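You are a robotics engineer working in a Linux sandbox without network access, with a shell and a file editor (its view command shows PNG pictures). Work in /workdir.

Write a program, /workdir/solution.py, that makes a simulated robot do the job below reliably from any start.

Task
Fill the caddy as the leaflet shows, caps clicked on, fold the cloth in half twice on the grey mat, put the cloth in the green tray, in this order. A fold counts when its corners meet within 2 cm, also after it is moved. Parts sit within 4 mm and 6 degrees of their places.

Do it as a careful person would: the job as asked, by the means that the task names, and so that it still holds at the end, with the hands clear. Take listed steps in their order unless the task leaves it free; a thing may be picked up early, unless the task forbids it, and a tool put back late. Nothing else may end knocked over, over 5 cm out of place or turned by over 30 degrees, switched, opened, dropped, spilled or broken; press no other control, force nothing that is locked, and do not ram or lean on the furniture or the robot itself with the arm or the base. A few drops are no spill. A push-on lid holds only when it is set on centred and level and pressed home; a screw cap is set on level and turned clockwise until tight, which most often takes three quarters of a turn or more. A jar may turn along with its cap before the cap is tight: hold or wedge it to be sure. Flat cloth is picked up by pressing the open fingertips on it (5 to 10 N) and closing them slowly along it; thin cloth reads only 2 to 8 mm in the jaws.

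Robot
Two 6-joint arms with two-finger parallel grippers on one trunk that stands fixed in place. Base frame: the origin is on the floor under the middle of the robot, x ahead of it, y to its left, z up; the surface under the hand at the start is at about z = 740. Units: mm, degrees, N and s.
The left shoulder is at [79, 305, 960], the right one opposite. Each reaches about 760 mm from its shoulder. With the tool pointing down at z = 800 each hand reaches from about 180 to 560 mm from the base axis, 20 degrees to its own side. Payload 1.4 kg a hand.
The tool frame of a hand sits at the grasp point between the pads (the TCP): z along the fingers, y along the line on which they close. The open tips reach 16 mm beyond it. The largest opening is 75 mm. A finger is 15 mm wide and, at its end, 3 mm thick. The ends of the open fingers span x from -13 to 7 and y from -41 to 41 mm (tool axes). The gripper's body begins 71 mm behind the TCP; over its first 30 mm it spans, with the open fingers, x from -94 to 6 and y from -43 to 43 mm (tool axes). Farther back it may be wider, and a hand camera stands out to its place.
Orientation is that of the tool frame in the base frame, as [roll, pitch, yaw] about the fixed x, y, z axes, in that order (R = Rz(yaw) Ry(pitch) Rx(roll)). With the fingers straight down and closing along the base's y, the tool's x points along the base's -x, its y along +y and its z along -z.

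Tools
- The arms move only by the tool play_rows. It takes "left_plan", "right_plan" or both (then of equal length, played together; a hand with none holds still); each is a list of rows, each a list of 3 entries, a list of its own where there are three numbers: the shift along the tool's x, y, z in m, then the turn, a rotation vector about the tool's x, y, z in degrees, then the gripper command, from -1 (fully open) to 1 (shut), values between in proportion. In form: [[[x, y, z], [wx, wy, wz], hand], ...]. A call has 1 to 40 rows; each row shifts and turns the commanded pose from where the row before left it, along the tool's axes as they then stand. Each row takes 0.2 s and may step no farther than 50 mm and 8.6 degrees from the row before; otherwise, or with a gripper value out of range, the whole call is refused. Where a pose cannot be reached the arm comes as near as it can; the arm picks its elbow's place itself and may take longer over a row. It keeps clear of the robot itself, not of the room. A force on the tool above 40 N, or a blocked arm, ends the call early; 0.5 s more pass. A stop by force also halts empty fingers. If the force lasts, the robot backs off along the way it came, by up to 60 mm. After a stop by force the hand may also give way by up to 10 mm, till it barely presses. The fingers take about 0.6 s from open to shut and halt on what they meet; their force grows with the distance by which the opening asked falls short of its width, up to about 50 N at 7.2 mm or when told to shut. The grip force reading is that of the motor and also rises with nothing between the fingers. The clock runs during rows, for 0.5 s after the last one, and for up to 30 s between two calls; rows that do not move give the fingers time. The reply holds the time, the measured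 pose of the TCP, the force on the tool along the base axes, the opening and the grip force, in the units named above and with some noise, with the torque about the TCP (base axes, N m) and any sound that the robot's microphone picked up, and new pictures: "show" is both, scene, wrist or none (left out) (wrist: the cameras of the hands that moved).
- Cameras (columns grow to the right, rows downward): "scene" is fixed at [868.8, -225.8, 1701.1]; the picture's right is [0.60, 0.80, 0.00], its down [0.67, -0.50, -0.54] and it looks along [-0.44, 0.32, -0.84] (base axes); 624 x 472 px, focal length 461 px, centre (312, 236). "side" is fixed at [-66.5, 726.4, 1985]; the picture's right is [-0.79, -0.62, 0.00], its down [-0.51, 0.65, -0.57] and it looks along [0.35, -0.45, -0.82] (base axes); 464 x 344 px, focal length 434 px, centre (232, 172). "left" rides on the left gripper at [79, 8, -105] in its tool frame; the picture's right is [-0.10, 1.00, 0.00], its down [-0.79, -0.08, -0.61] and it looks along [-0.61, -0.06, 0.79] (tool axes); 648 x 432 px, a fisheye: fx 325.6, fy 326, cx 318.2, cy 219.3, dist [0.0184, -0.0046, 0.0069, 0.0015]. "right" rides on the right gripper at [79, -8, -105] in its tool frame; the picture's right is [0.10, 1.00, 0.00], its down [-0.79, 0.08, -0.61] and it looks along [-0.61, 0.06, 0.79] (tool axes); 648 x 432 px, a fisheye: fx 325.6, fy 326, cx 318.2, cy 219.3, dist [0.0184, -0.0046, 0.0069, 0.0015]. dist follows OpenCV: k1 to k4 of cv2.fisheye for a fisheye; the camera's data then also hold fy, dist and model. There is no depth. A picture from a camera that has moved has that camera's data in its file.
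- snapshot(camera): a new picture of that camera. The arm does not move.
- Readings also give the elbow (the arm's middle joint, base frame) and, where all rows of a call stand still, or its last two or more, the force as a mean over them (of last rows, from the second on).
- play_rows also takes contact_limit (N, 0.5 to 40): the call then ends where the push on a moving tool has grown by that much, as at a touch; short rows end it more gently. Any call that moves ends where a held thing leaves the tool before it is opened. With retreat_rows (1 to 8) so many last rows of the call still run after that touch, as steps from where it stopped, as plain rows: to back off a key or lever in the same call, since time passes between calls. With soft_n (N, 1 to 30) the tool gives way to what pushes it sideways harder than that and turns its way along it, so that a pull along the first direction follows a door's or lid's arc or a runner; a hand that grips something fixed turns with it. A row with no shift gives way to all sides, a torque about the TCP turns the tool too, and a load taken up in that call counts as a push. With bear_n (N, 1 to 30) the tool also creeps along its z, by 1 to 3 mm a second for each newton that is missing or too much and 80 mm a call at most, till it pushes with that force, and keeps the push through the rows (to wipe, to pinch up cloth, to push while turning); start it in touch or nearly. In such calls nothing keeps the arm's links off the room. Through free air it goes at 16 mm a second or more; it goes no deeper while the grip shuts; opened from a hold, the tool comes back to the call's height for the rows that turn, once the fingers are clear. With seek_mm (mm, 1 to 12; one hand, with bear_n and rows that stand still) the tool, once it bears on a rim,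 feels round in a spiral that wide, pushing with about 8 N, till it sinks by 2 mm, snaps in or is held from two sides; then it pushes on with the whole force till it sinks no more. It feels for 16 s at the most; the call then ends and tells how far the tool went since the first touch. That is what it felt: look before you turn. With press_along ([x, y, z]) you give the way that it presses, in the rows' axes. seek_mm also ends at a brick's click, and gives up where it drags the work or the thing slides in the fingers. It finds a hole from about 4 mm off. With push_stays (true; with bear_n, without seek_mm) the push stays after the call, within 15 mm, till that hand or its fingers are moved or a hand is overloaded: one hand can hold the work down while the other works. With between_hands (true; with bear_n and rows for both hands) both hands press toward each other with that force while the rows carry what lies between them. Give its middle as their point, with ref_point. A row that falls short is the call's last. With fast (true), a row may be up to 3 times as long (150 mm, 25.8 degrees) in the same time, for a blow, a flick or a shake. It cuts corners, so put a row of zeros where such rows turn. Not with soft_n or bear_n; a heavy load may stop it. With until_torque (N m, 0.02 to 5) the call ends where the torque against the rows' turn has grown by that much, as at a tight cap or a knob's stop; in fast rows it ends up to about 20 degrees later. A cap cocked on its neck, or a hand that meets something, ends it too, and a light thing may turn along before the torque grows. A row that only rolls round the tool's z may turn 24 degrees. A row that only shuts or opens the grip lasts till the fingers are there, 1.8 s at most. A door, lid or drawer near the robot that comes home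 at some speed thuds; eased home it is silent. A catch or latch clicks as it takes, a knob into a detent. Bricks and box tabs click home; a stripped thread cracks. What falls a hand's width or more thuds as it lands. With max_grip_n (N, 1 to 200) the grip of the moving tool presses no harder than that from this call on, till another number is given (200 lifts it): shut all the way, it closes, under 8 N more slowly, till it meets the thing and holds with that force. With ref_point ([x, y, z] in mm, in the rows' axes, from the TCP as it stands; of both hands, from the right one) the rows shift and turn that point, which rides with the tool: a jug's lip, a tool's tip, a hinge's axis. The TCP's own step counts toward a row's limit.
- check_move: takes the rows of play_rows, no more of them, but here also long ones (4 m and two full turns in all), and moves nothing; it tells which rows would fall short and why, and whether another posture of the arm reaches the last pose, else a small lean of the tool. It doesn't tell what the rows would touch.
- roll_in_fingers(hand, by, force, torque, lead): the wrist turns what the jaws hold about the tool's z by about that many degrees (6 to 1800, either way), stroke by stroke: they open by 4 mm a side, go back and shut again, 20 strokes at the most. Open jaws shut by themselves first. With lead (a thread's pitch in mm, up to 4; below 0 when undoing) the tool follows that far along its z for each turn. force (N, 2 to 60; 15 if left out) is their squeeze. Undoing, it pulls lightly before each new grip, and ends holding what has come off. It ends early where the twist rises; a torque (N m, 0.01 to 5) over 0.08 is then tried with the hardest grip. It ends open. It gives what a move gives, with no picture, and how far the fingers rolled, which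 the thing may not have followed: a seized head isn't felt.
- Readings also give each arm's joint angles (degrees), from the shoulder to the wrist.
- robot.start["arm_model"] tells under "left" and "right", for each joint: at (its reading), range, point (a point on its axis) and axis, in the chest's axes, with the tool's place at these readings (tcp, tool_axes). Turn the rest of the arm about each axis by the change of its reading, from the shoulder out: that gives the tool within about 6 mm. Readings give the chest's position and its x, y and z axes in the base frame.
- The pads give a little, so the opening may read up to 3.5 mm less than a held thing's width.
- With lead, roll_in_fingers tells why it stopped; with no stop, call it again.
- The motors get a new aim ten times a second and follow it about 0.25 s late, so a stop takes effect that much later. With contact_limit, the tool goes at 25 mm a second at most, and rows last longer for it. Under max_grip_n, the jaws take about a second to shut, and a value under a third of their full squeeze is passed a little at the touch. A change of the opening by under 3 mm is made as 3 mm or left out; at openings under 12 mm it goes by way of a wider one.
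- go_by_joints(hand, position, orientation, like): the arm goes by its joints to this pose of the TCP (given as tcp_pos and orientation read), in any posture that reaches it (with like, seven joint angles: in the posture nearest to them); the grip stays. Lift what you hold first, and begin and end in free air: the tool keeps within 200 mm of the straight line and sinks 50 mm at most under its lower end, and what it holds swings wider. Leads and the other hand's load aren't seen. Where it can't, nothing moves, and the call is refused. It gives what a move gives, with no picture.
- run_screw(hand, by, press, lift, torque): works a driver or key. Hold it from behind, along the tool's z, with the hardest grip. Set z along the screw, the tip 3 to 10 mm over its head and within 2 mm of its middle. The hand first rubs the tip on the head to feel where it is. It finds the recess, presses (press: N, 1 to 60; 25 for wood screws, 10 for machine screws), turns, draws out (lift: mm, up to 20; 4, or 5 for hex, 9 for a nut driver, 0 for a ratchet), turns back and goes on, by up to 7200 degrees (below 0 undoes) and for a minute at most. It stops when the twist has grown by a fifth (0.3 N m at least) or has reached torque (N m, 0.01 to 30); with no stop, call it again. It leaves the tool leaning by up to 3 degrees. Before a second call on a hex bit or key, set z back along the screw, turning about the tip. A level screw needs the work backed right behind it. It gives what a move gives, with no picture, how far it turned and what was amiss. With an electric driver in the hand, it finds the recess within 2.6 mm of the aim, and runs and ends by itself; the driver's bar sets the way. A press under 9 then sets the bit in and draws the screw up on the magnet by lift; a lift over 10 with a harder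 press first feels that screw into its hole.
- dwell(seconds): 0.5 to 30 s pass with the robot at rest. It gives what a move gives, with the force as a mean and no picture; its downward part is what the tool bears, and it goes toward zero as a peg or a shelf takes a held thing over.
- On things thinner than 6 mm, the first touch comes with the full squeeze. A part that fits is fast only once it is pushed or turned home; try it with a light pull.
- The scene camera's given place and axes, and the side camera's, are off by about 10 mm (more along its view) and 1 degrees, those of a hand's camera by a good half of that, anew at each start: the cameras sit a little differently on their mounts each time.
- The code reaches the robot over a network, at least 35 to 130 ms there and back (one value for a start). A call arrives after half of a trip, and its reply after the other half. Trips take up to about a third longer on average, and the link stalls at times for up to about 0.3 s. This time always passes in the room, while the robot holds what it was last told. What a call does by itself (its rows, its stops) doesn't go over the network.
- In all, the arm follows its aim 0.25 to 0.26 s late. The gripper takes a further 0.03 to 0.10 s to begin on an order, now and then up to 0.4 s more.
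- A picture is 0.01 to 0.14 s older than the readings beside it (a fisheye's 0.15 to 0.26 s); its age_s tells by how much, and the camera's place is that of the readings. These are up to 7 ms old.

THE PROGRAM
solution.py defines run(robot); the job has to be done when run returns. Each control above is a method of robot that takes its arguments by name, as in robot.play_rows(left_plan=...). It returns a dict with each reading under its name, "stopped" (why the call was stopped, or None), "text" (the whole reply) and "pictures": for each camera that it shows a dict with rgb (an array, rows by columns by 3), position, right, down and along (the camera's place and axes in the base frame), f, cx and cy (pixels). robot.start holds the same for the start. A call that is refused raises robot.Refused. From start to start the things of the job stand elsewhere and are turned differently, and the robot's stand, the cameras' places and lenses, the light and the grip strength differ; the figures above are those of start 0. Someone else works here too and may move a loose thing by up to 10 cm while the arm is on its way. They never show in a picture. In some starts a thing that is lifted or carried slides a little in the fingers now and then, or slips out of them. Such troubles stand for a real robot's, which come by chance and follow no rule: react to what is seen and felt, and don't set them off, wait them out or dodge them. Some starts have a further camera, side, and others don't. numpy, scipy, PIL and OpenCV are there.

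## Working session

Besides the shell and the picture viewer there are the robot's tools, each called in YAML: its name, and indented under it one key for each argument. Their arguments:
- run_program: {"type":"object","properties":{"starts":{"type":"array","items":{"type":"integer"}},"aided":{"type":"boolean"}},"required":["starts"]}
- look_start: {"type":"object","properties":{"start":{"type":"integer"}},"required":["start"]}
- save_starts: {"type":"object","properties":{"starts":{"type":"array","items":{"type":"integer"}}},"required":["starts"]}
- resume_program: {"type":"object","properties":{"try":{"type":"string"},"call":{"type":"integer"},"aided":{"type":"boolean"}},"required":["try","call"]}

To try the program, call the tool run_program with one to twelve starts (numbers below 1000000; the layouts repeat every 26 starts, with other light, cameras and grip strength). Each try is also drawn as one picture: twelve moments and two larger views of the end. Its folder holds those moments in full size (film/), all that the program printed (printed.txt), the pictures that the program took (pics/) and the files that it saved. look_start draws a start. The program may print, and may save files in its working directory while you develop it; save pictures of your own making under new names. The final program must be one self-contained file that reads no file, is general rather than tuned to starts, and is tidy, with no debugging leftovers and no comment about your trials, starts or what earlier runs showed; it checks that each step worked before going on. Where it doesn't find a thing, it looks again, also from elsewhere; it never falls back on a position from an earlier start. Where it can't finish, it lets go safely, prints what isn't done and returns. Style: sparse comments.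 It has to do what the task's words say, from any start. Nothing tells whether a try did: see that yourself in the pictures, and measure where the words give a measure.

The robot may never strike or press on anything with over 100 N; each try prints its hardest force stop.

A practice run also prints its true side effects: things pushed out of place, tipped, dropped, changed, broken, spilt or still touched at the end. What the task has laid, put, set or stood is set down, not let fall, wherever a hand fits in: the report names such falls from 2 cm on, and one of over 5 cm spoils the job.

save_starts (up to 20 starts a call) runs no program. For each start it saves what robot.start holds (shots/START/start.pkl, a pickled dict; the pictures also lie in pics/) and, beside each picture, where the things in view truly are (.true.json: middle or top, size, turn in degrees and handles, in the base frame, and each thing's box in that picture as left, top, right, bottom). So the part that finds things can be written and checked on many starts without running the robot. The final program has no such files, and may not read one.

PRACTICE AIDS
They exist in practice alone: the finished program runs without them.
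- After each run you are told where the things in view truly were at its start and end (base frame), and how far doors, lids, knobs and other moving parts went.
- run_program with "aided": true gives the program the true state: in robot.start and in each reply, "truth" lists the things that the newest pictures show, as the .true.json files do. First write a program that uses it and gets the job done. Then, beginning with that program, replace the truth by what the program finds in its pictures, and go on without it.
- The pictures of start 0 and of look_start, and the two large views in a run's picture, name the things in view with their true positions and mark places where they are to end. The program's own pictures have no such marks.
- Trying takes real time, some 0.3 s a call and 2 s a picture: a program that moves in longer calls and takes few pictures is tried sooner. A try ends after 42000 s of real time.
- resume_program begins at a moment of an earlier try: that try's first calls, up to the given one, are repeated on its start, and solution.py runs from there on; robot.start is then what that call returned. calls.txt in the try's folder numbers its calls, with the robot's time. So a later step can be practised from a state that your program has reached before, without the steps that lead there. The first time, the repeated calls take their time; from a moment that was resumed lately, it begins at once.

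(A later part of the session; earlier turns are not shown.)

View /workdir/tmp/a.png

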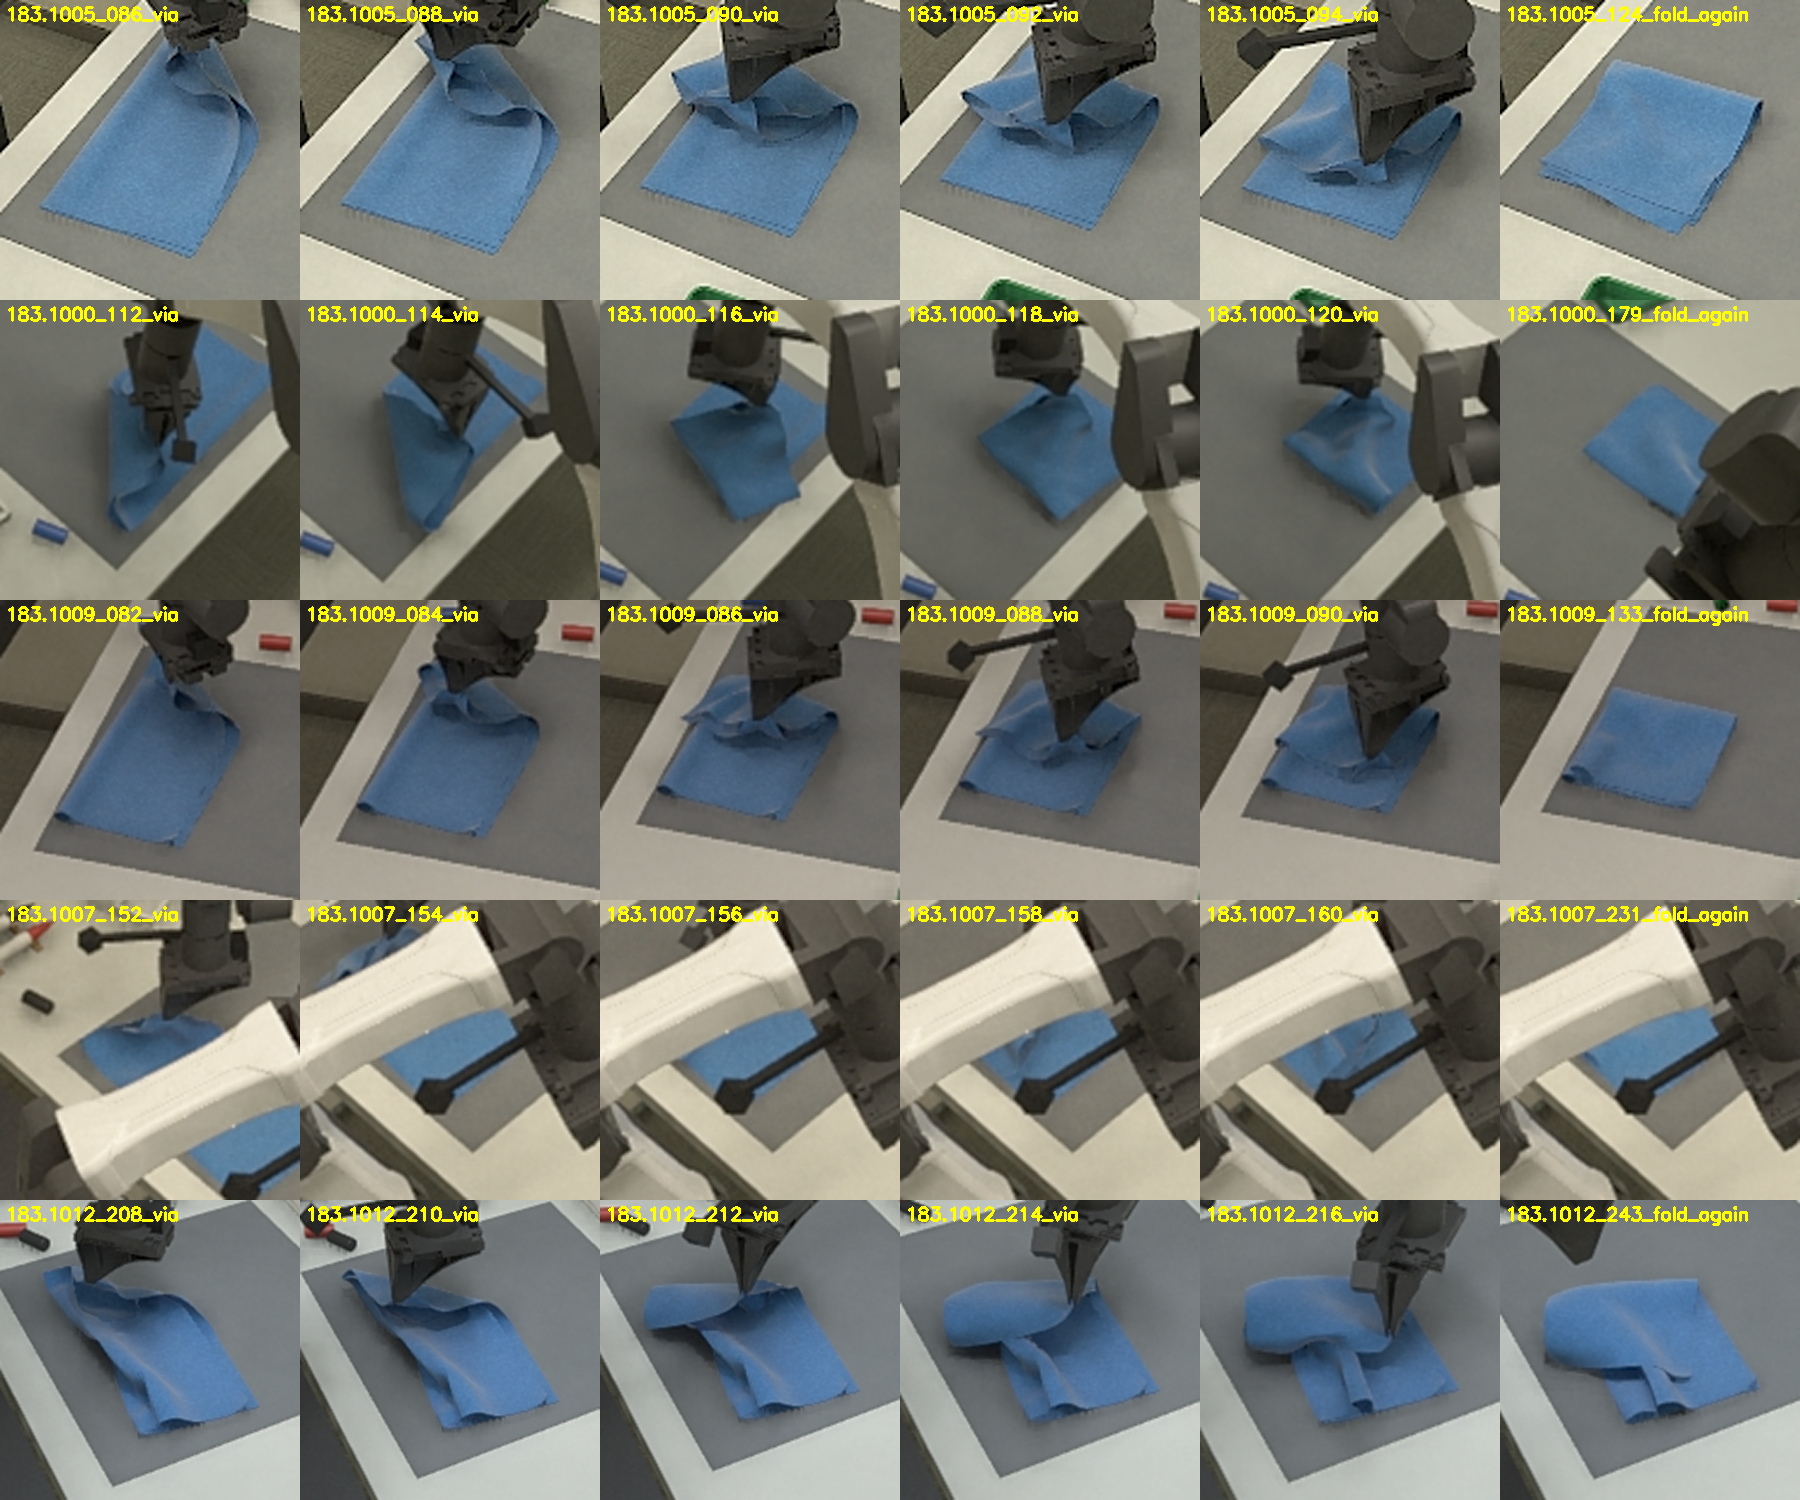

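```bash
cd /workdir && sed -i "s/    if not g('FOLD_AGAIN'): continue/    if not g('FOLD_AGAIN') or 'SPREAD' not in g('FOLD_AGAIN')[0]: print('FAILED',d); continue/" t162.py; python3 t162.py 183; ./lg.sh 183_start1012 'site' 70 130 | fold -w 230; grep -a -h -B1 "^raised" runs/1[5-8]*/out.txt | grep -a "^raised" | sed -E 's/ +/ /g' | awk -F'|' '{n=split($4,a," "); o=(a[n-1]<a[n])?a[n-1]:a[n]; print o, $2}' | sort -n | awk '{c[$1]=c[$1] " |" $2 $3 $4} END{for(k in c) print k, substr(c[k],1,150), length(c[k])/9}' | sort -n
```

```text
FAILED runs/183_start1012
V0 183.1002 L14 l1 t27 F1  -6, -9|-10,  2 r -1, -1,  1 dc1   2,  0 up -18, -5, 3| -7, -4,10|-32, -5,10 F2  -4, -2, 5|  0, -6, 5| -4,  4,10 11/10 E 11/10
V0 183.1005 L17 l1 t26 F1  -9, -7|-11, -2 r  0, -1,  2 dc1   8,  8 up  -2,-15, 0| -6,  2, 2|-11,  3, 6 F2   1,-17, 0| -4,  1, 2| -6, -1, 7 20/20 E 20/20
V1 183.1008 L20 l1 t23 F1  -1,-10| -8,  7 r  4, -5,  5 dc1   2, -1 up -18,  6, 3| -8,  0,10|-27,  3, 7 F2  -1,  3, 5| -4, -1, 4| -4,  6, 8 11/ 7 E 11/ 7
V1 183.1000 L12 l1 t17 F1  -6, -9| -9,  1 r  1, -2,  1 dc1   2,  0 up -20,  0, 3| -6, -4, 9|-28, -4, 7 F2  -2,  4, 5| -1, -4, 4| -2,  4, 7  8/ 8 E  8/ 8
V2 183.1003 L15 l1 t24 F1  -7, -7| -8,  5 r -1,  0,  0 dc1   1, -1 up  -7,  4, 6| -5, -1, 6|-25,  2, 8 F2   1,  2, 4| -1, -4, 3| -3,  1, 7  8/ 6 E  8/ 6
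V2 183.1010 L22 r1 t6  F1  -6, -8|-10,  1 r  8, -6,  4 dc1   2,  2 up   0, -7, 5| -4, -3, 5|-17, -3, 7 F2   4, -7, 7|  0, -3, 5| -5, -4, 8 11/10 E 11/10
V2 183.1009 L21 l1 t24 F1  -6, -9|-13,  0 r  0, -2,  1 dc1   1,  0 up  -6,  1, 3| -7, -8, 4|-30,  0,11 F2   4,  2, 2| -5, -9, 2| -3,  1, 9 14/14 E 14/14
V3 183.1007 L19 l2 t15 F1  -3,-10| -6,  0 r  5, -7,  4 dc1   3,  4 up  -7,  0, 7| -3,  1, 7|-28, -2, 5 F2   1, -2, 7|  1,  1, 6| -4,  3, 8  9/ 7 E  9/ 7
V3 183.1013 L25 l2 t27 F1  -9, -7|-11,  0 r  1, -3,  4 dc1   9,  3 up  -4, -6, 4| -1,  1, 5|-18,  4, 7 F2  -1, -6, 4| -1,  1, 4| -6, -1, 6  8/ 7 E  8/ 7
V3 183.1011 L23 r1 t6  F1 -12, -7|-10,  3 r -3,  4,  9 dc1   0,  1 up -20, -8, 3| -8, -6, 9|-21, -1,14 F2  -5, -4, 5| -4, -5, 3| -3,  6,14 15/11 E 15/11
 site [15 -8] 2 right;end left 130 c3 189, 129, 1| -308, -22, 0| -306, -39, 2| 305 288 top 16 35.0 75.0 err -0.6,-0.1; pin [28 -1]; pinch left tilt 2 z -0.1 0.7 -> 0.6 inner slid 2.0 opening 1.6;end right 138 c3 188, 131, 1| -283,
 -43, 5| -306, -39, 2| 284 290 top 16 1.6 54.0 err -0.0,-0.5; pin [34 -1]; pinch right tilt 5 z -1.0 1.1 -> 0.6 inner slid 4.1 opening 2.0; insets [20 -22] [32 19] span 279;far left 147 c3 62, 122, 1| -134, -5,237| -102, 36,234| 2
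67 308 top 254 1.6 1.8 err 0.1,4.2;far right 148 c3 62, 122, 1| -134, -5,237| -102, 36,234| 267 308 top 254 1.6 1.8 err 4.5,0.1; at [62 126] [45 -185];far left 150 c3 20, 145, 1| -188, -8,166| -154, 35,164| 265 308 top 184 1.6 1.8
 err 1.3,2.1;far right 151 c3 20, 145, 1| -188, -8,166| -154, 35,164| 265 308 top 184 1.6 1.8 err 2.7,-0.9; at [21 147] [-3 -163];far left 153 c3 17, 145, 1| -83, -17, 63| -92, 20, 60| 272 308 top 73 1.6 1.8 err 2.3,0.9;far right 
154 c3 17, 145, 1| -83, -17, 63| -92, 20, 60| 272 308 top 73 1.6 1.8 err 2.9,-0.3; at [19 146] [-3 -162];laid6 160 c3 17, 145, 1| -24, -20, 9| -30, 17, 7| 271 308 top 37 1.6 1.8 ;@c0 laid f-31,7 t-31,10;@c1 laid f-32,7 t-33,8;@c0 
open f-28,4 t-11,3;@c1 open f-29,5 t-26,13;@c0 iron f-17,3 t-11,1;@c1 iron f-11,3 t-8,1;@c0 iron f-9,3 t-11,1;@c1 iron f-4,1 t-8,1;@c0 up f-11,39 t-10,4 v2;@c1 up f-6,43 t-10,12 v-7;opened 171 c3 17, 145, 1| -9, -5, 3| -12, 3, 11|
 300 308 top 37 41.6 42.2 ;above 175 c3 17, 145, 1| -9, -5, 3| -12, 3, 11| 300 308 top 37 41.6 75.0 ; c21 [2 2] outmost [1 -0] top [-9 -7] [-10 -7];above 178 c3 17, 145, 1| -9, -5, 3| -12, 3, 11| 300 308 top 37 41.6 75.0 ; c30 [2 
-1] outmost [1 -1] top [-10 2] [-10 2];FOLD_ONCE 180 c3 17, 145, 1| -9, -5, 3| -12, 3, 11| 300 308 top 37 41.6 75.0 ;checkpoint 180 fold-once;end right 183 c3 17, 145, 1| -9, -5, 3| -12, 3, 11| 300 308 top 37 41.6 41.0 err 0.9,-0.
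2; pin [20 2] [32 2]; pinch right tilt 10 z -0.5 2.5 -> 2.4 inner slid 3.0 opening 0.0;raised 191 c3 10, 140, 1| -10, -8, 2| -12, 3, 11| 292 302 top 37 41.6 0.0 ;end right 197 c3 10, 140, 1| -10, -8, 2| -12, 3, 11| 292 302 top 37 
41.6 45.5 err 3.4,0.8; pin [21 4] [33 3]; pinch right tilt 10 z -0.4 2.8 -> 1.9 inner slid 2.4 opening 1.7;raised 206 c3 -52, 87, 46| -2, -3,-11| -12, 3, 11| 247 257 top 46 41.6 1.7 ; blue 0.00 21; inset -29 30 excess 4;via 208 c3
 -109, 59, 58| 2, -36,-42| -12, 4, 10| 202 250 top 58 41.6 1.7 ;via 210 c3 -125, 14, 64| 15, 6,-50| -12, 4, 10| 200 222 top 64 41.6 1.7 ;via 212 c3 -89, -50, 90| -26, 65,-76| -12, 4, 11| 198 165 top 90 41.6 1.6 ;via 214 c3 -63, -8
4, 81| -55, 89,-69| -12, 4, 11| 191 125 top 81 41.6 1.6 ;via 216 c3 -50,-109, 48| -69, 104,-31| -12, 4, 10| 183 83 top 53 41.6 1.6 ;laid6 217 c3 -41,-124, 19| -76, 106, 12| -12, 4, 10| 173 55 top 63 41.6 1.6 ;@c3 laid f-51,11 t-52
,19;@c3 open f-49,11 t-60,11;@c3 iron f-18,3 t-60,11;@c3 up f-21,46 t-60,11 v-13;above 227 c3 -55,-125, 11| -67, 120, 1| -12, 4, 10| 185 62 top 48 41.6 74.6 ; c30 [62 15] outmost [61 13] top [49 7] [-134 31];above 241 c3 -60,-127,
 9| -62, 122, 2| -0, 5, 9| 191 65 top 48 41.6 75.0 ; c30 [64 20] outmost [63 19] top [59 22] [-132 36];FOLD_AGAIN 243 c3 -60,-127, 9| -62, 122, 2| -0, 5, 9| 191 65 top 48 41.6 75.0 ;checkpoint 243 fold-again;
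0.0  |-10,-8,2 |-2,-8,7 |-3,-6,2 |-4,-5,2 |0,-3,1 |2,-19,-1 6.11111
0.8  |-41,-37,34 |-8,-23,7 2.44444
1.0  |-9,-5,2 1
1.2  |-34,-59,53 1.33333
1.4  |-47,-33,26 |-62,-27,31 2.66667
1.5  |-40,-39,27 |-40,-40,30 |-41,-38,30 |-48,-50,44 |-55,-47,43 6.66667
1.6  |-41,-39,29 |-43,-37,26 |-43,-37,27 |-45,-48,35 |-47,-39,25 |-47,-57,50 |-5,-3,1 |-52,-47,39 |-58,-23,28 |10,8,14 12.6667
1.7  |-2,-3,-11 |-38,-41,27 |-40,-40,34 |-43,-47,36 |-45,-36,27 |-45,-41,27 |-46,-36,27 |-47,-32,27 |-48,-32,31 |-50,-49,41 |-7,-3,5 |-7,-8,-1 |66,-62,61 16.5556
1.8  |-56,-48,49 |-60,-41,36 2.66667
1.9  |-1,-1,-5 |-1,-40,30 |-1,1,0 |-1,1,2 |-2,2,3 |-2,5,10 |-32,-68,52 |-42,-35,28 |-46,-49,36 |-51,-46,41 |-62,-16,-37 |0,-1,-3 |0,-1,7 |1,-2,2 |1,-3,3 | 20
2.0  |-1,0,0 |-18,-7,-21 |-29,-54,26 |-4,3,2 |-57,-5,33 |0,-1,-1 |0,0,1 |0,0,2 |1,-3,4 |5,-5,15 10.1111
2.1  |-1,-1,1 |-1,0,1 |-1,1,-1 |-1,1,1 |0,-1,-1 |0,0,0 |1,-1,1 |1,-1,1 |1,-2,0 |18,-18,12 |8,-6,4 |8,-6,7 |9,-7,5 12.1111
2.2  |-0,-2,1 |-1,0,-2 |-1,0,0 |-1,0,1 |-1,1,3 |-1,1,5 |-2,2,1 |-41,-39,29 |-44,-52,48 |0,-1,2 |0,0,1 |1,-2,1 |1,-2,2 |3,-4,4 |30,1,-7 |4,-4,3 |4,-6,14 |5 19
2.3  |-0,-1,2 |-1,-0,0 |-1,0,-2 |-4,5,17 |-5,9,18 |0,-1,-1 |0,-1,1 |0,-1,2 |0,0,0 |1,-2,2 |1,-3,6 |2,-3,-2 |2,-3,8 |2,-4,2 |5,-4,10 |8,-9,7 15
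2.4  |-5,7,10 |-7,14,18 |1,-1,6 |1,-3,5 |3,-4,4 |4,-5,6 |5,-7,4 6.55556
2.5  |-1,-1,17 |-1,0,-2 |-1,1,-1 |0,-1,3 |0,-1,3 |0,0,3 |10,-7,4 |2,-4,22 |3,-2,2 |3,-3,12 |4,-5,5 |7,-7,7 11.3333
2.6  |-1,-1,1 |-1,0,2 |-4,0,36 |-4,8,9 |0,-1,2 |2,-2,1 |27,-19,23 |4,-5,15 |4,-5,16 |4,-7,3 |5,-8,6 |9,-6,7 11.4444
2.7  |-1,-1,1 |-1,0,-1 |-2,0,2 |0,-1,-1 |0,-1,2 |0,-2,1 |1,-1,1 |1,-2,1 |1,-2,13 |1,-2,3 |1,-2,7 |10,-6,4 |2,-3,-2 |2,-3,5 |3,-3,11 |4,-6,15 |5,-7,13 16.1111
2.8  |-2,1,-2 |-2,1,10 |-2,3,5 |0,-1,-2 |0,-1,1 |0,-1,1 |1,-1,1 |1,-1,1 |1,-1,12 |1,-2,4 |2,-4,1 |4,-5,10 |4,-6,15 |5,-7,13 |7,-5,14 14.2222
2.9  |0,-1,1 |1,-2,1 |1,-2,2 |1,-3,23 |12,-14,9 |2,-3,11 |2,-4,14 |3,-7,8 |5,-6,6 |8,-11,6 9.55556
3.0  |-1,0,14 |1,-3,11 |1,-4,2 2.88889
3.1  |-4,6,15 |1,-2,3 |1,-3,4 |15,-7,14 |2,-3,2 4.77778
3.2  |-3,4,9 |-6,8,19 |4,-5,27 2.88889
3.3  |11,-14,18 |6,-8,16 |6,-9,18 3.22222
3.4  |-4,4,18 |0,-2,5 |5,-8,18 |9,-10,17 4
```

```bash
cd /workdir && cat > tmp/e.py <<'E'
from ed import *
sub('src/m_cloth.py', "if held and not self.left_behind(view, corner + 25 * way, way):", "if held and (arm.opening > TWO_PLIES or depth > 46) and not self.left_behind(view, corner + 25 * way, way):")
sub('src/m_cloth.py', "K('deep', (35, 39, 46))", "K('deep', (35, 39, 44, 50))")
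E
PYTHONPATH=. python3 tmp/e.py
cat > tmp/V.py <<'E'
V1=[(-178,80,50,40),(-130,95,55,5),(-70,55,80,-35),(-40,25,72,-45),(-15,10,40,-45)]
V3=[(-190,40,70,30),(-130,45,100,0),(-70,35,90,-25),(-40,20,68,-40),(-15,10,38,-45)]
print({tuple(range(1000,1100,2)):dict(peel=V1,n=1),tuple(range(1001,1100,2)):dict(peel=V3,n=3)})
E
./var.sh none "$(python3 tmp/V.py)" dbg cdbg cgo
```

```text
(no output)
```

run_program:
  starts: [1014,1015,1016,1017,1018,1019,1020,1021,1022,1023,1024,1025]
  aided: true

```text
start 1014: the program ran to its end; ended at 724 s after 345 calls; force stops 0; side effects: none; picture: runs/184_start1014/film.png
truly, at the start (base frame, mm): marker caddy middle [598.0, 318.0, 764.0], turned 62.0 degrees; black marker middle [373.0, 447.0, 755.0], turned -90.0 degrees; blue marker middle [373.0, 535.0, 755.0], turned -90.0 degrees; red marker middle [373.0, 405.0, 755.0], turned -90.0 degrees; green marker middle [373.0, 491.0, 755.0], turned -90.0 degrees; board eraser middle [590.0, 507.0, 755.0], turned 161.0 degrees; board spray bottle middle [312.0, 299.0, 798.0], turned 27.0 degrees; black marker cap middle [473.0, 379.0, 750.0], turned 96.0 degrees; blue marker cap middle [448.0, 322.0, 750.0], turned 25.0 degrees; red marker cap middle [458.0, 271.0, 750.0], turned -10.0 degrees; green marker cap middle [359.0, 366.0, 750.0], turned -173.0 degrees; cloth middle [445.0, 37.0, 744.0], its own corners [[273.0, 169.0, 741.0], [312.0, -134.0, 743.0], [617.0, -90.0, 743.0], [580.0, 196.0, 743.0]], 99% lying open; grey mat top [484.0, 45.0, 742.0], turned -90.0 degrees; tray top [589.0, -276.0, 744.0], turned -92.0 degrees
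truly, at the end (base frame, mm): marker caddy middle [598.0, 318.0, 764.0], turned 62.0 degrees; black marker middle [373.0, 447.0, 755.0], turned -90.0 degrees; blue marker middle [373.0, 535.0, 755.0], turned -90.0 degrees; red marker middle [373.0, 405.0, 755.0], turned -90.0 degrees; green marker middle [373.0, 491.0, 755.0], turned -90.0 degrees; board eraser middle [590.0, 507.0, 755.0], turned 161.0 degrees; board spray bottle middle [644.0, 364.0, 805.0], turned -57.0 degrees; black marker cap middle [473.0, 379.0, 750.0], turned 96.0 degrees; blue marker cap middle [448.0, 322.0, 750.0], turned 25.0 degrees; red marker cap middle [458.0, 271.0, 750.0], turned -10.0 degrees; green marker cap middle [359.0, 366.0, 750.0], turned -173.0 degrees; cloth middle [584.0, -296.0, 756.0], its own corners [[646.0, -366.0, 749.0], [655.0, -371.0, 750.0], [651.0, -367.0, 745.0], [649.0, -365.0, 753.0]], 24% lying open; grey mat top [484.0, 45.0, 742.0], turned -90.0 degrees; tray top [577.0, -283.0, 744.0], turned -94.0 degrees
calls 345 real 1060

start 1015: the program ran to its end; ended at 760 s after 379 calls; force stops 0; side effects: none; picture: runs/184_start1015/film.png
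truly, at the start (base frame, mm): marker caddy middle [689.0, 77.0, 763.0], turned -174.0 degrees; black marker middle [473.0, 147.0, 755.0], turned -90.0 degrees; blue marker middle [473.0, 235.0, 755.0], turned -90.0 degrees; red marker middle [473.0, 105.0, 755.0], turned -90.0 degrees; green marker middle [473.0, 191.0, 755.0], turned -90.0 degrees; board eraser middle [657.0, 225.0, 755.0], turned -103.0 degrees; board spray bottle middle [375.0, -120.0, 798.0], turned -109.0 degrees; black marker cap middle [454.0, 25.0, 750.0], turned 161.0 degrees; blue marker cap middle [392.0, -14.0, 750.0], turned -91.0 degrees; red marker cap middle [631.0, -65.0, 752.0], turned -139.0 degrees; green marker cap middle [362.0, 231.0, 750.0], turned 118.0 degrees; cloth middle [613.0, -254.0, 744.0], its own corners [[433.0, -133.0, 743.0], [491.0, -433.0, 743.0], [792.0, -370.0, 741.0], [738.0, -86.0, 743.0]], 99% lying open; grey mat top [584.0, -255.0, 742.0], turned -90.0 degrees; tray top [654.0, -588.0, 744.0], turned -84.0 degrees
truly, at the end (base frame, mm): marker caddy middle [689.0, 77.0, 763.0], turned -174.0 degrees; black marker middle [473.0, 147.0, 755.0], turned -90.0 degrees; blue marker middle [473.0, 235.0, 755.0], turned -90.0 degrees; red marker middle [473.0, 105.0, 755.0], turned -90.0 degrees; green marker middle [473.0, 191.0, 755.0], turned -90.0 degrees; board eraser middle [657.0, 225.0, 755.0], turned -103.0 degrees; board spray bottle middle [625.0, 92.0, 804.0], turned -62.0 degrees; black marker cap middle [454.0, 25.0, 750.0], turned 161.0 degrees; blue marker cap middle [392.0, -14.0, 750.0], turned -91.0 degrees; red marker cap middle [634.0, -64.0, 752.0], turned 22.0 degrees; green marker cap middle [362.0, 231.0, 750.0], turned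 118.0 degrees; cloth middle [652.0, -591.0, 749.0], its own corners [[714.0, -679.0, 750.0], [716.0, -667.0, 753.0], [715.0, -666.0, 745.0], [717.0, -665.0, 758.0]], 26% lying open; grey mat top [584.0, -255.0, 742.0], turned -90.0 degrees; tray top [636.0, -584.0, 744.0], turned -92.0 degrees
calls 379 real 1147

start 1016: the program ran to its end; ended at 644 s after 314 calls; force stops 0; side effects: none; picture: runs/184_start1016/film.png
truly, at the start (base frame, mm): marker caddy middle [621.0, 293.0, 763.0], turned 115.0 degrees; black marker middle [373.0, 397.0, 755.0], turned -90.0 degrees; blue marker middle [373.0, 485.0, 755.0], turned -90.0 degrees; red marker middle [373.0, 355.0, 755.0], turned -90.0 degrees; green marker middle [373.0, 441.0, 755.0], turned -90.0 degrees; board eraser middle [516.0, 470.0, 755.0], turned 110.0 degrees; board spray bottle middle [448.0, 219.0, 798.0], turned 57.0 degrees; black marker cap middle [411.0, 278.0, 750.0], turned 159.0 degrees; blue marker cap middle [315.0, 304.0, 750.0], turned 10.0 degrees; red marker cap middle [389.0, 217.0, 750.0], turned 65.0 degrees; green marker cap middle [287.0, 60.0, 751.0], turned -91.0 degrees; cloth middle [471.0, -35.0, 744.0], its own corners [[303.0, 101.0, 743.0], [333.0, -202.0, 743.0], [639.0, -167.0, 743.0], [611.0, 120.0, 743.0]], 99% lying open; grey mat top [484.0, -5.0, 742.0], turned -90.0 degrees; tray top [602.0, -321.0, 744.0], turned -103.0 degrees
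truly, at the end (base frame, mm): marker caddy middle [621.0, 293.0, 763.0], turned 115.0 degrees; black marker middle [373.0, 397.0, 755.0], turned -90.0 degrees; blue marker middle [373.0, 485.0, 755.0], turned -90.0 degrees; red marker middle [373.0, 355.0, 755.0], turned -90.0 degrees; green marker middle [373.0, 441.0, 755.0], turned -90.0 degrees; board eraser middle [516.0, 470.0, 755.0], turned 110.0 degrees; board spray bottle middle [613.0, 355.0, 804.0], turned 86.0 degrees; black marker cap middle [411.0, 278.0, 750.0], turned 159.0 degrees; blue marker cap middle [315.0, 304.0, 750.0], turned 10.0 degrees; red marker cap middle [389.0, 217.0, 750.0], turned 65.0 degrees; green marker cap middle [293.0, -1.0, 752.0], turned 123.0 degrees; cloth middle [608.0, -334.0, 749.0], its own corners [[665.0, -414.0, 759.0], [666.0, -415.0, 754.0], [665.0, -412.0, 745.0], [669.0, -412.0, 760.0]], 26% lying open; grey mat top [484.0, -5.0, 742.0], turned -90.0 degrees; tray top [602.0, -321.0, 744.0], turned -103.0 degrees
calls 314 real 1056

start 1017: the program ran to its end; ended at 563 s after 271 calls; force stops 0; side effects: none; picture: runs/184_start1017/film.png
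truly, at the start (base frame, mm): marker caddy middle [557.0, 248.0, 763.0], turned -171.0 degrees; black marker middle [373.0, 397.0, 755.0], turned -90.0 degrees; blue marker middle [373.0, 485.0, 755.0], turned -90.0 degrees; red marker middle [373.0, 355.0, 755.0], turned -90.0 degrees; green marker middle [373.0, 441.0, 755.0], turned -90.0 degrees; board eraser middle [669.0, 444.0, 755.0], turned 115.0 degrees; board spray bottle middle [512.0, 400.0, 798.0], turned -144.0 degrees; black marker cap middle [531.0, 483.0, 750.0], turned 92.0 degrees; blue marker cap middle [363.0, 272.0, 750.0], turned -70.0 degrees; red marker cap middle [464.0, 522.0, 750.0], turned -166.0 degrees; green marker cap middle [273.0, 469.0, 750.0], turned 80.0 degrees; cloth middle [473.0, -29.0, 744.0], its own corners [[293.0, 92.0, 743.0], [351.0, -208.0, 743.0], [652.0, -145.0, 743.0], [598.0, 139.0, 743.0]], 99% lying open; grey mat top [484.0, -5.0, 742.0], turned -90.0 degrees; tray top [680.0, -327.0, 744.0], turned -90.0 degrees
truly, at the end (base frame, mm): marker caddy middle [557.0, 248.0, 763.0], turned -171.0 degrees; black marker middle [373.0, 397.0, 755.0], turned -90.0 degrees; blue marker middle [373.0, 485.0, 755.0], turned -90.0 degrees; red marker middle [373.0, 355.0, 755.0], turned -90.0 degrees; green marker middle [373.0, 441.0, 755.0], turned -90.0 degrees; board eraser middle [669.0, 444.0, 755.0], turned 115.0 degrees; board spray bottle middle [512.0, 400.0, 798.0], turned -144.0 degrees; black marker cap middle [531.0, 483.0, 750.0], turned 92.0 degrees; blue marker cap middle [363.0, 272.0, 750.0], turned -70.0 degrees; red marker cap middle [464.0, 522.0, 750.0], turned -166.0 degrees; green marker cap middle [273.0, 469.0, 750.0], turned 80.0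 degrees; cloth middle [672.0, -344.0, 749.0], its own corners [[745.0, -415.0, 752.0], [742.0, -412.0, 751.0], [745.0, -412.0, 745.0], [745.0, -410.0, 753.0]], 26% lying open; grey mat top [484.0, -5.0, 742.0], turned -90.0 degrees; tray top [665.0, -329.0, 744.0], turned -91.0 degrees
calls 271 real 885

start 1018: the program ran to its end; ended at 660 s after 313 calls; force stops 0; side effects: none; picture: runs/184_start1018/film.png
truly, at the start (base frame, mm): marker caddy middle [601.0, 348.0, 763.0], turned 131.0 degrees; black marker middle [373.0, 447.0, 755.0], turned -90.0 degrees; blue marker middle [373.0, 535.0, 755.0], turned -90.0 degrees; red marker middle [373.0, 405.0, 755.0], turned -90.0 degrees; green marker middle [373.0, 491.0, 755.0], turned -90.0 degrees; board eraser middle [580.0, 525.0, 755.0], turned 60.0 degrees; board spray bottle middle [388.0, 284.0, 798.0], turned -156.0 degrees; black marker cap middle [320.0, 331.0, 750.0], turned -85.0 degrees; blue marker cap middle [431.0, 357.0, 750.0], turned -128.0 degrees; red marker cap middle [476.0, 251.0, 751.0], turned 85.0 degrees; green marker cap middle [487.0, 554.0, 750.0], turned 136.0 degrees; cloth middle [511.0, 55.0, 744.0], its own corners [[341.0, 189.0, 743.0], [376.0, -115.0, 743.0], [681.0, -74.0, 743.0], [648.0, 213.0, 743.0]], 99% lying open; grey mat top [484.0, 45.0, 742.0], turned -90.0 degrees; tray top [662.0, -274.0, 744.0], turned -88.0 degrees
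truly, at the end (base frame, mm): marker caddy middle [601.0, 348.0, 763.0], turned 131.0 degrees; black marker middle [373.0, 447.0, 755.0], turned -90.0 degrees; blue marker middle [373.0, 535.0, 755.0], turned -90.0 degrees; red marker middle [373.0, 405.0, 755.0], turned -90.0 degrees; green marker middle [373.0, 491.0, 755.0], turned -90.0 degrees; board eraser middle [580.0, 525.0, 755.0], turned 60.0 degrees; board spray bottle middle [575.0, 408.0, 804.0], turned -129.0 degrees; black marker cap middle [320.0, 331.0, 750.0], turned -85.0 degrees; blue marker cap middle [431.0, 357.0, 750.0], turned -128.0 degrees; red marker cap middle [476.0, 251.0, 751.0], turned 85.0 degrees; green marker cap middle [487.0, 554.0, 750.0], turned 136.0 degrees; cloth middle [654.0, -293.0, 748.0], its own corners [[726.0, -363.0, 754.0], [726.0, -365.0, 753.0], [725.0, -363.0, 745.0], [721.0, -359.0, 755.0]], 26% lying open; grey mat top [484.0, 45.0, 742.0], turned -90.0 degrees; tray top [645.0, -279.0, 744.0], turned -91.0 degrees
calls 313 real 1046

start 1019: the program ran to its end; ended at 531 s after 257 calls; force stops 0; side effects: none; picture: runs/184_start1019/film.png
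truly, at the start (base frame, mm): marker caddy middle [531.0, 163.0, 764.0], turned -99.0 degrees; black marker middle [323.0, 297.0, 755.0], turned -90.0 degrees; blue marker middle [323.0, 385.0, 755.0], turned -90.0 degrees; red marker middle [323.0, 255.0, 755.0], turned -90.0 degrees; green marker middle [323.0, 341.0, 755.0], turned -90.0 degrees; board eraser middle [517.0, 336.0, 755.0], turned -20.0 degrees; board spray bottle middle [419.0, 202.0, 798.0], turned -156.0 degrees; black marker cap middle [343.0, 101.0, 751.0], turned 99.0 degrees; blue marker cap middle [231.0, 158.0, 750.0], turned -84.0 degrees; red marker cap middle [426.0, 338.0, 750.0], turned -93.0 degrees; green marker cap middle [353.0, 176.0, 750.0], turned -27.0 degrees; cloth middle [416.0, -91.0, 744.0], its own corners [[245.0, 42.0, 743.0], [282.0, -262.0, 743.0], [587.0, -219.0, 743.0], [552.0, 67.0, 746.0]], 99% lying open; grey mat top [434.0, -105.0, 742.0], turned -90.0 degrees; tray top [625.0, -400.0, 744.0], turned -85.0 degrees
truly, at the end (base frame, mm): marker caddy middle [531.0, 163.0, 764.0], turned -99.0 degrees; black marker middle [323.0, 297.0, 755.0], turned -90.0 degrees; blue marker middle [323.0, 385.0, 755.0], turned -90.0 degrees; red marker middle [323.0, 255.0, 755.0], turned -90.0 degrees; green marker middle [323.0, 341.0, 755.0], turned -90.0 degrees; board eraser middle [517.0, 336.0, 755.0], turned -20.0 degrees; board spray bottle middle [419.0, 202.0, 798.0], turned -156.0 degrees; black marker cap middle [343.0, 101.0, 751.0], turned 99.0 degrees; blue marker cap middle [231.0, 158.0, 750.0], turned -84.0 degrees; red marker cap middle [426.0, 338.0, 750.0], turned -93.0 degrees; green marker cap middle [353.0, 176.0, 750.0], turned -27.0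 degrees; cloth middle [629.0, -422.0, 748.0], its own corners [[705.0, -487.0, 751.0], [705.0, -493.0, 751.0], [704.0, -489.0, 745.0], [701.0, -485.0, 755.0]], 27% lying open; grey mat top [434.0, -105.0, 742.0], turned -90.0 degrees; tray top [619.0, -408.0, 744.0], turned -87.0 degrees
calls 257 real 878

start 1020: the program ran to its end; ended at 767 s after 375 calls; force stops 0; side effects: none; picture: runs/184_start1020/film.png
truly, at the start (base frame, mm): marker caddy middle [545.0, 317.0, 763.0], turned 88.0 degrees; black marker middle [323.0, 397.0, 755.0], turned -90.0 degrees; blue marker middle [323.0, 485.0, 755.0], turned -90.0 degrees; red marker middle [323.0, 355.0, 755.0], turned -90.0 degrees; green marker middle [323.0, 441.0, 755.0], turned -90.0 degrees; board eraser middle [494.0, 482.0, 755.0], turned 7.0 degrees; board spray bottle middle [415.0, 212.0, 798.0], turned 90.0 degrees; black marker cap middle [208.0, 421.0, 750.0], turned -66.0 degrees; blue marker cap middle [341.0, 232.0, 750.0], turned -174.0 degrees; red marker cap middle [415.0, 297.0, 750.0], turned -3.0 degrees; green marker cap middle [333.0, 305.0, 750.0], turned -129.0 degrees; cloth middle [410.0, 6.0, 744.0], its own corners [[239.0, 139.0, 743.0], [276.0, -165.0, 743.0], [581.0, -122.0, 743.0], [546.0, 165.0, 743.0]], 99% lying open; grey mat top [434.0, -5.0, 742.0], turned -90.0 degrees; tray top [505.0, -336.0, 744.0], turned -95.0 degrees
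truly, at the end (base frame, mm): marker caddy middle [545.0, 317.0, 763.0], turned 88.0 degrees; black marker middle [323.0, 397.0, 755.0], turned -90.0 degrees; blue marker middle [323.0, 485.0, 755.0], turned -90.0 degrees; red marker middle [323.0, 355.0, 755.0], turned -90.0 degrees; green marker middle [323.0, 441.0, 755.0], turned -90.0 degrees; board eraser middle [494.0, 482.0, 755.0], turned 7.0 degrees; board spray bottle middle [566.0, 378.0, 804.0], turned 60.0 degrees; black marker cap middle [208.0, 421.0, 750.0], turned -66.0 degrees; blue marker cap middle [341.0, 232.0, 750.0], turned -174.0 degrees; red marker cap middle [415.0, 297.0, 750.0], turned -3.0 degrees; green marker cap middle [333.0, 305.0, 750.0], turned -129.0 degrees; cloth middle [476.0, -308.0, 758.0], its own corners [[580.0, -420.0, 745.0], [495.0, -186.0, 743.0], [491.0, -170.0, 743.0], [576.0, -424.0, 747.0]], 42% lying open; grey mat top [434.0, -5.0, 742.0], turned -90.0 degrees; tray top [522.0, -331.0, 744.0], turned -101.0 degrees; green tray middle [522.0, -331.0, 755.0], turned -101.0 degrees; blue charging module middle [509.0, -490.0, 762.0], turned -87.0 degrees
calls 375 real 1150

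start 1021: the program ran to its end; ended at 600 s after 268 calls; force stops 0; side effects: none; picture: runs/184_start1021/film.png
truly, at the start (base frame, mm): marker caddy middle [600.0, 240.0, 763.0], turned -34.0 degrees; black marker middle [373.0, 347.0, 755.0], turned -90.0 degrees; blue marker middle [373.0, 435.0, 755.0], turned -90.0 degrees; red marker middle [373.0, 305.0, 755.0], turned -90.0 degrees; green marker middle [373.0, 391.0, 755.0], turned -90.0 degrees; board eraser middle [492.0, 425.0, 755.0], turned 103.0 degrees; board spray bottle middle [419.0, 254.0, 798.0], turned -165.0 degrees; black marker cap middle [304.0, 213.0, 750.0], turned -160.0 degrees; blue marker cap middle [267.0, 444.0, 750.0], turned -97.0 degrees; red marker cap middle [596.0, 382.0, 750.0], turned 16.0 degrees; green marker cap middle [416.0, 181.0, 750.0], turned -50.0 degrees; cloth middle [500.0, -75.0, 744.0], its own corners [[331.0, 61.0, 743.0], [363.0, -243.0, 743.0], [669.0, -206.0, 743.0], [639.0, 81.0, 743.0]], 99% lying open; grey mat top [484.0, -55.0, 742.0], turned -90.0 degrees; tray top [533.0, -362.0, 744.0], turned -83.0 degrees
truly, at the end (base frame, mm): marker caddy middle [600.0, 240.0, 763.0], turned -34.0 degrees; black marker middle [373.0, 347.0, 755.0], turned -90.0 degrees; blue marker middle [373.0, 435.0, 755.0], turned -90.0 degrees; red marker middle [373.0, 305.0, 755.0], turned -90.0 degrees; green marker middle [373.0, 391.0, 755.0], turned -90.0 degrees; board eraser middle [492.0, 425.0, 755.0], turned 103.0 degrees; board spray bottle middle [419.0, 254.0, 798.0], turned -165.0 degrees; black marker cap middle [304.0, 213.0, 750.0], turned -160.0 degrees; blue marker cap middle [267.0, 444.0, 750.0], turned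 -97.0 degrees; red marker cap middle [596.0, 382.0, 750.0], turned 16.0 degrees; green marker cap middle [416.0, 181.0, 750.0], turned -50.0 degrees; cloth middle [537.0, -377.0, 750.0], its own corners [[617.0, -443.0, 752.0], [606.0, -444.0, 747.0], [615.0, -440.0, 745.0], [617.0, -439.0, 754.0]], 26% lying open; grey mat top [484.0, -55.0, 742.0], turned -90.0 degrees; tray top [532.0, -363.0, 744.0], turned -86.0 degrees
calls 268 real 978

start 1022: the program ran to its end; ended at 540 s after 243 calls; force stops 0; side effects: none; picture: runs/184_start1022/film.png
truly, at the start (base frame, mm): marker caddy middle [509.0, 365.0, 763.0], turned -87.0 degrees; black marker middle [373.0, 447.0, 755.0], turned -90.0 degrees; blue marker middle [373.0, 535.0, 755.0], turned -90.0 degrees; red marker middle [373.0, 405.0, 755.0], turned -90.0 degrees; green marker middle [373.0, 491.0, 755.0], turned -90.0 degrees; board eraser middle [637.0, 502.0, 755.0], turned -116.0 degrees; board spray bottle middle [415.0, 343.0, 798.0], turned -106.0 degrees; black marker cap middle [613.0, 318.0, 750.0], turned 94.0 degrees; blue marker cap middle [420.0, 271.0, 750.0], turned -88.0 degrees; red marker cap middle [431.0, 579.0, 750.0], turned -26.0 degrees; green marker cap middle [342.0, 284.0, 750.0], turned -119.0 degrees; cloth middle [509.0, 49.0, 744.0], its own corners [[362.0, 208.0, 743.0], [348.0, -97.0, 743.0], [656.0, -105.0, 743.0], [670.0, 183.0, 743.0]], 98% lying open; grey mat top [484.0, 45.0, 742.0], turned -90.0 degrees; tray top [582.0, -289.0, 744.0], turned -89.0 degrees
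truly, at the end (base frame, mm): marker caddy middle [509.0, 365.0, 763.0], turned -87.0 degrees; black marker middle [373.0, 447.0, 755.0], turned -90.0 degrees; blue marker middle [373.0, 535.0, 755.0], turned -90.0 degrees; red marker middle [373.0, 405.0, 755.0], turned -90.0 degrees; green marker middle [373.0, 491.0, 755.0], turned -90.0 degrees; board eraser middle [637.0, 502.0, 755.0], turned -116.0 degrees; board spray bottle middle [415.0, 343.0, 798.0], turned -106.0 degrees; black marker cap middle [613.0, 318.0, 750.0], turned 94.0 degrees; blue marker cap middle [420.0, 271.0, 750.0], turned -88.0 degrees; red marker cap middle [431.0, 579.0, 750.0], turned -26.0 degrees; green marker cap middle [342.0, 284.0, 750.0], turned -119.0 degrees; cloth middle [595.0, -304.0, 749.0], its own corners [[668.0, -374.0, 753.0], [665.0, -373.0, 751.0], [669.0, -364.0, 750.0], [668.0, -375.0, 757.0]], 26% lying open; grey mat top [484.0, 45.0, 742.0], turned -90.0 degrees; tray top [582.0, -289.0, 744.0], turned -89.0 degrees
calls 243 real 916

start 1023: the program ran to its end; ended at 611 s after 291 calls; force stops 0; side effects: none; picture: runs/184_start1023/film.png
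truly, at the start (base frame, mm): marker caddy middle [582.0, 322.0, 763.0], turned 65.0 degrees; black marker middle [373.0, 397.0, 755.0], turned -90.0 degrees; blue marker middle [373.0, 485.0, 755.0], turned -90.0 degrees; red marker middle [373.0, 355.0, 755.0], turned -90.0 degrees; green marker middle [373.0, 441.0, 755.0], turned -90.0 degrees; board eraser middle [562.0, 470.0, 755.0], turned -5.0 degrees; board spray bottle middle [333.0, 272.0, 798.0], turned -104.0 degrees; black marker cap middle [276.0, 460.0, 750.0], turned 119.0 degrees; blue marker cap middle [436.0, 239.0, 750.0], turned 45.0 degrees; red marker cap middle [266.0, 327.0, 750.0], turned -142.0 degrees; green marker cap middle [263.0, 205.0, 750.0], turned -49.0 degrees; cloth middle [459.0, -14.0, 744.0], its own corners [[303.0, 136.0, 743.0], [307.0, -169.0, 743.0], [615.0, -159.0, 743.0], [611.0, 129.0, 743.0]], 100% lying open; grey mat top [484.0, -5.0, 742.0], turned -90.0 degrees; tray top [659.0, -333.0, 744.0], turned -99.0 degrees
truly, at the end (base frame, mm): marker caddy middle [582.0, 322.0, 763.0], turned 65.0 degrees; black marker middle [373.0, 397.0, 755.0], turned -90.0 degrees; blue marker middle [373.0, 485.0, 755.0], turned -90.0 degrees; red marker middle [373.0, 355.0, 755.0], turned -90.0 degrees; green marker middle [373.0, 441.0, 755.0], turned -90.0 degrees; board eraser middle [562.0, 470.0, 755.0], turned -5.0 degrees; board spray bottle middle [333.0, 272.0, 798.0], turned -104.0 degrees; black marker cap middle [276.0, 460.0, 750.0], turned 119.0 degrees; blue marker cap middle [436.0, 239.0, 750.0], turned 45.0 degrees; red marker cap middle [266.0, 327.0, 750.0], turned -142.0 degrees; green marker cap middle [263.0, 205.0, 750.0], turned -49.0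 degrees; cloth middle [649.0, -338.0, 749.0], its own corners [[716.0, -418.0, 749.0], [706.0, -414.0, 747.0], [711.0, -417.0, 745.0], [716.0, -419.0, 752.0]], 27% lying open; grey mat top [484.0, -5.0, 742.0], turned -90.0 degrees; tray top [646.0, -332.0, 744.0], turned -98.0 degrees
calls 291 real 1001

start 1024: the program ran to its end; ended at 600 s after 289 calls; force stops 0; side effects: none; picture: runs/184_start1024/film.png
truly, at the start (base frame, mm): marker caddy middle [579.0, 254.0, 763.0], turned -179.0 degrees; black marker middle [373.0, 397.0, 755.0], turned -90.0 degrees; blue marker middle [373.0, 485.0, 755.0], turned -90.0 degrees; red marker middle [373.0, 355.0, 755.0], turned -90.0 degrees; green marker middle [373.0, 441.0, 755.0], turned -90.0 degrees; board eraser middle [529.0, 449.0, 755.0], turned -17.0 degrees; board spray bottle middle [423.0, 208.0, 798.0], turned -63.0 degrees; black marker cap middle [666.0, 360.0, 750.0], turned -51.0 degrees; blue marker cap middle [280.0, 279.0, 750.0], turned -36.0 degrees; red marker cap middle [370.0, 283.0, 750.0], turned -145.0 degrees; green marker cap middle [334.0, 205.0, 750.0], turned -9.0 degrees; cloth middle [518.0, -1.0, 744.0], its own corners [[345.0, 129.0, 743.0], [386.0, -174.0, 743.0], [691.0, -126.0, 741.0], [652.0, 160.0, 743.0]], 99% lying open; grey mat top [484.0, -5.0, 742.0], turned -90.0 degrees; tray top [676.0, -319.0, 744.0], turned -76.0 degrees
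truly, at the end (base frame, mm): marker caddy middle [579.0, 254.0, 763.0], turned -179.0 degrees; black marker middle [373.0, 397.0, 755.0], turned -90.0 degrees; blue marker middle [373.0, 485.0, 755.0], turned -90.0 degrees; red marker middle [373.0, 355.0, 755.0], turned -90.0 degrees; green marker middle [373.0, 441.0, 755.0], turned -90.0 degrees; board eraser middle [529.0, 449.0, 755.0], turned -17.0 degrees; board spray bottle middle [516.0, 274.0, 804.0], turned -149.0 degrees; black marker cap middle [666.0, 360.0, 750.0], turned -51.0 degrees; blue marker cap middle [280.0, 279.0, 750.0], turned -36.0 degrees; red marker cap middle [370.0, 283.0, 750.0], turned -145.0 degrees; green marker cap middle [334.0, 205.0, 750.0], turned -9.0 degrees; cloth middle [672.0, -343.0, 748.0], its own corners [[762.0, -395.0, 747.0], [758.0, -399.0, 747.0], [757.0, -394.0, 745.0], [759.0, -391.0, 755.0]], 27% lying open; grey mat top [484.0, -5.0, 742.0], turned -90.0 degrees; tray top [664.0, -333.0, 744.0], turned -78.0 degrees
calls 289 real 982

start 1025: the program ran to its end; ended at 645 s after 306 calls; force stops 0; side effects: none; picture: runs/184_start1025/film.png
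truly, at the start (base frame, mm): marker caddy middle [539.0, 300.0, 763.0], turned -90.0 degrees; black marker middle [373.0, 397.0, 755.0], turned -90.0 degrees; blue marker middle [373.0, 485.0, 755.0], turned -90.0 degrees; red marker middle [373.0, 355.0, 755.0], turned -90.0 degrees; green marker middle [373.0, 441.0, 755.0], turned -90.0 degrees; board eraser middle [629.0, 298.0, 755.0], turned -92.0 degrees; board spray bottle middle [408.0, 210.0, 798.0], turned -75.0 degrees; black marker cap middle [654.0, 428.0, 750.0], turned -149.0 degrees; blue marker cap middle [272.0, 336.0, 750.0], turned 53.0 degrees; red marker cap middle [321.0, 265.0, 750.0], turned 180.0 degrees; green marker cap middle [325.0, 205.0, 750.0], turned -41.0 degrees; cloth middle [458.0, 2.0, 744.0], its own corners [[303.0, 154.0, 743.0], [305.0, -152.0, 743.0], [613.0, -145.0, 743.0], [612.0, 144.0, 743.0]], 100% lying open; grey mat top [484.0, -5.0, 742.0], turned -90.0 degrees; tray top [663.0, -322.0, 744.0], turned -97.0 degrees
truly, at the end (base frame, mm): marker caddy middle [539.0, 300.0, 763.0], turned -90.0 degrees; black marker middle [373.0, 397.0, 755.0], turned -90.0 degrees; blue marker middle [373.0, 485.0, 755.0], turned -90.0 degrees; red marker middle [373.0, 355.0, 755.0], turned -90.0 degrees; green marker middle [373.0, 441.0, 755.0], turned -90.0 degrees; board eraser middle [629.0, 298.0, 755.0], turned -92.0 degrees; board spray bottle middle [519.0, 240.0, 804.0], turned -90.0 degrees; black marker cap middle [654.0, 428.0, 750.0], turned -149.0 degrees; blue marker cap middle [272.0, 336.0, 750.0], turned 53.0 degrees; red marker cap middle [321.0, 265.0, 750.0], turned 180.0 degrees; green marker cap middle [325.0, 205.0, 750.0], turned -41.0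 degrees; cloth middle [669.0, -338.0, 751.0], its own corners [[733.0, -405.0, 746.0], [724.0, -413.0, 748.0], [725.0, -415.0, 745.0], [726.0, -412.0, 761.0]], 24% lying open; grey mat top [484.0, -5.0, 742.0], turned -90.0 degrees; tray top [656.0, -322.0, 744.0], turned -97.0 degrees
calls 306 real 994
```

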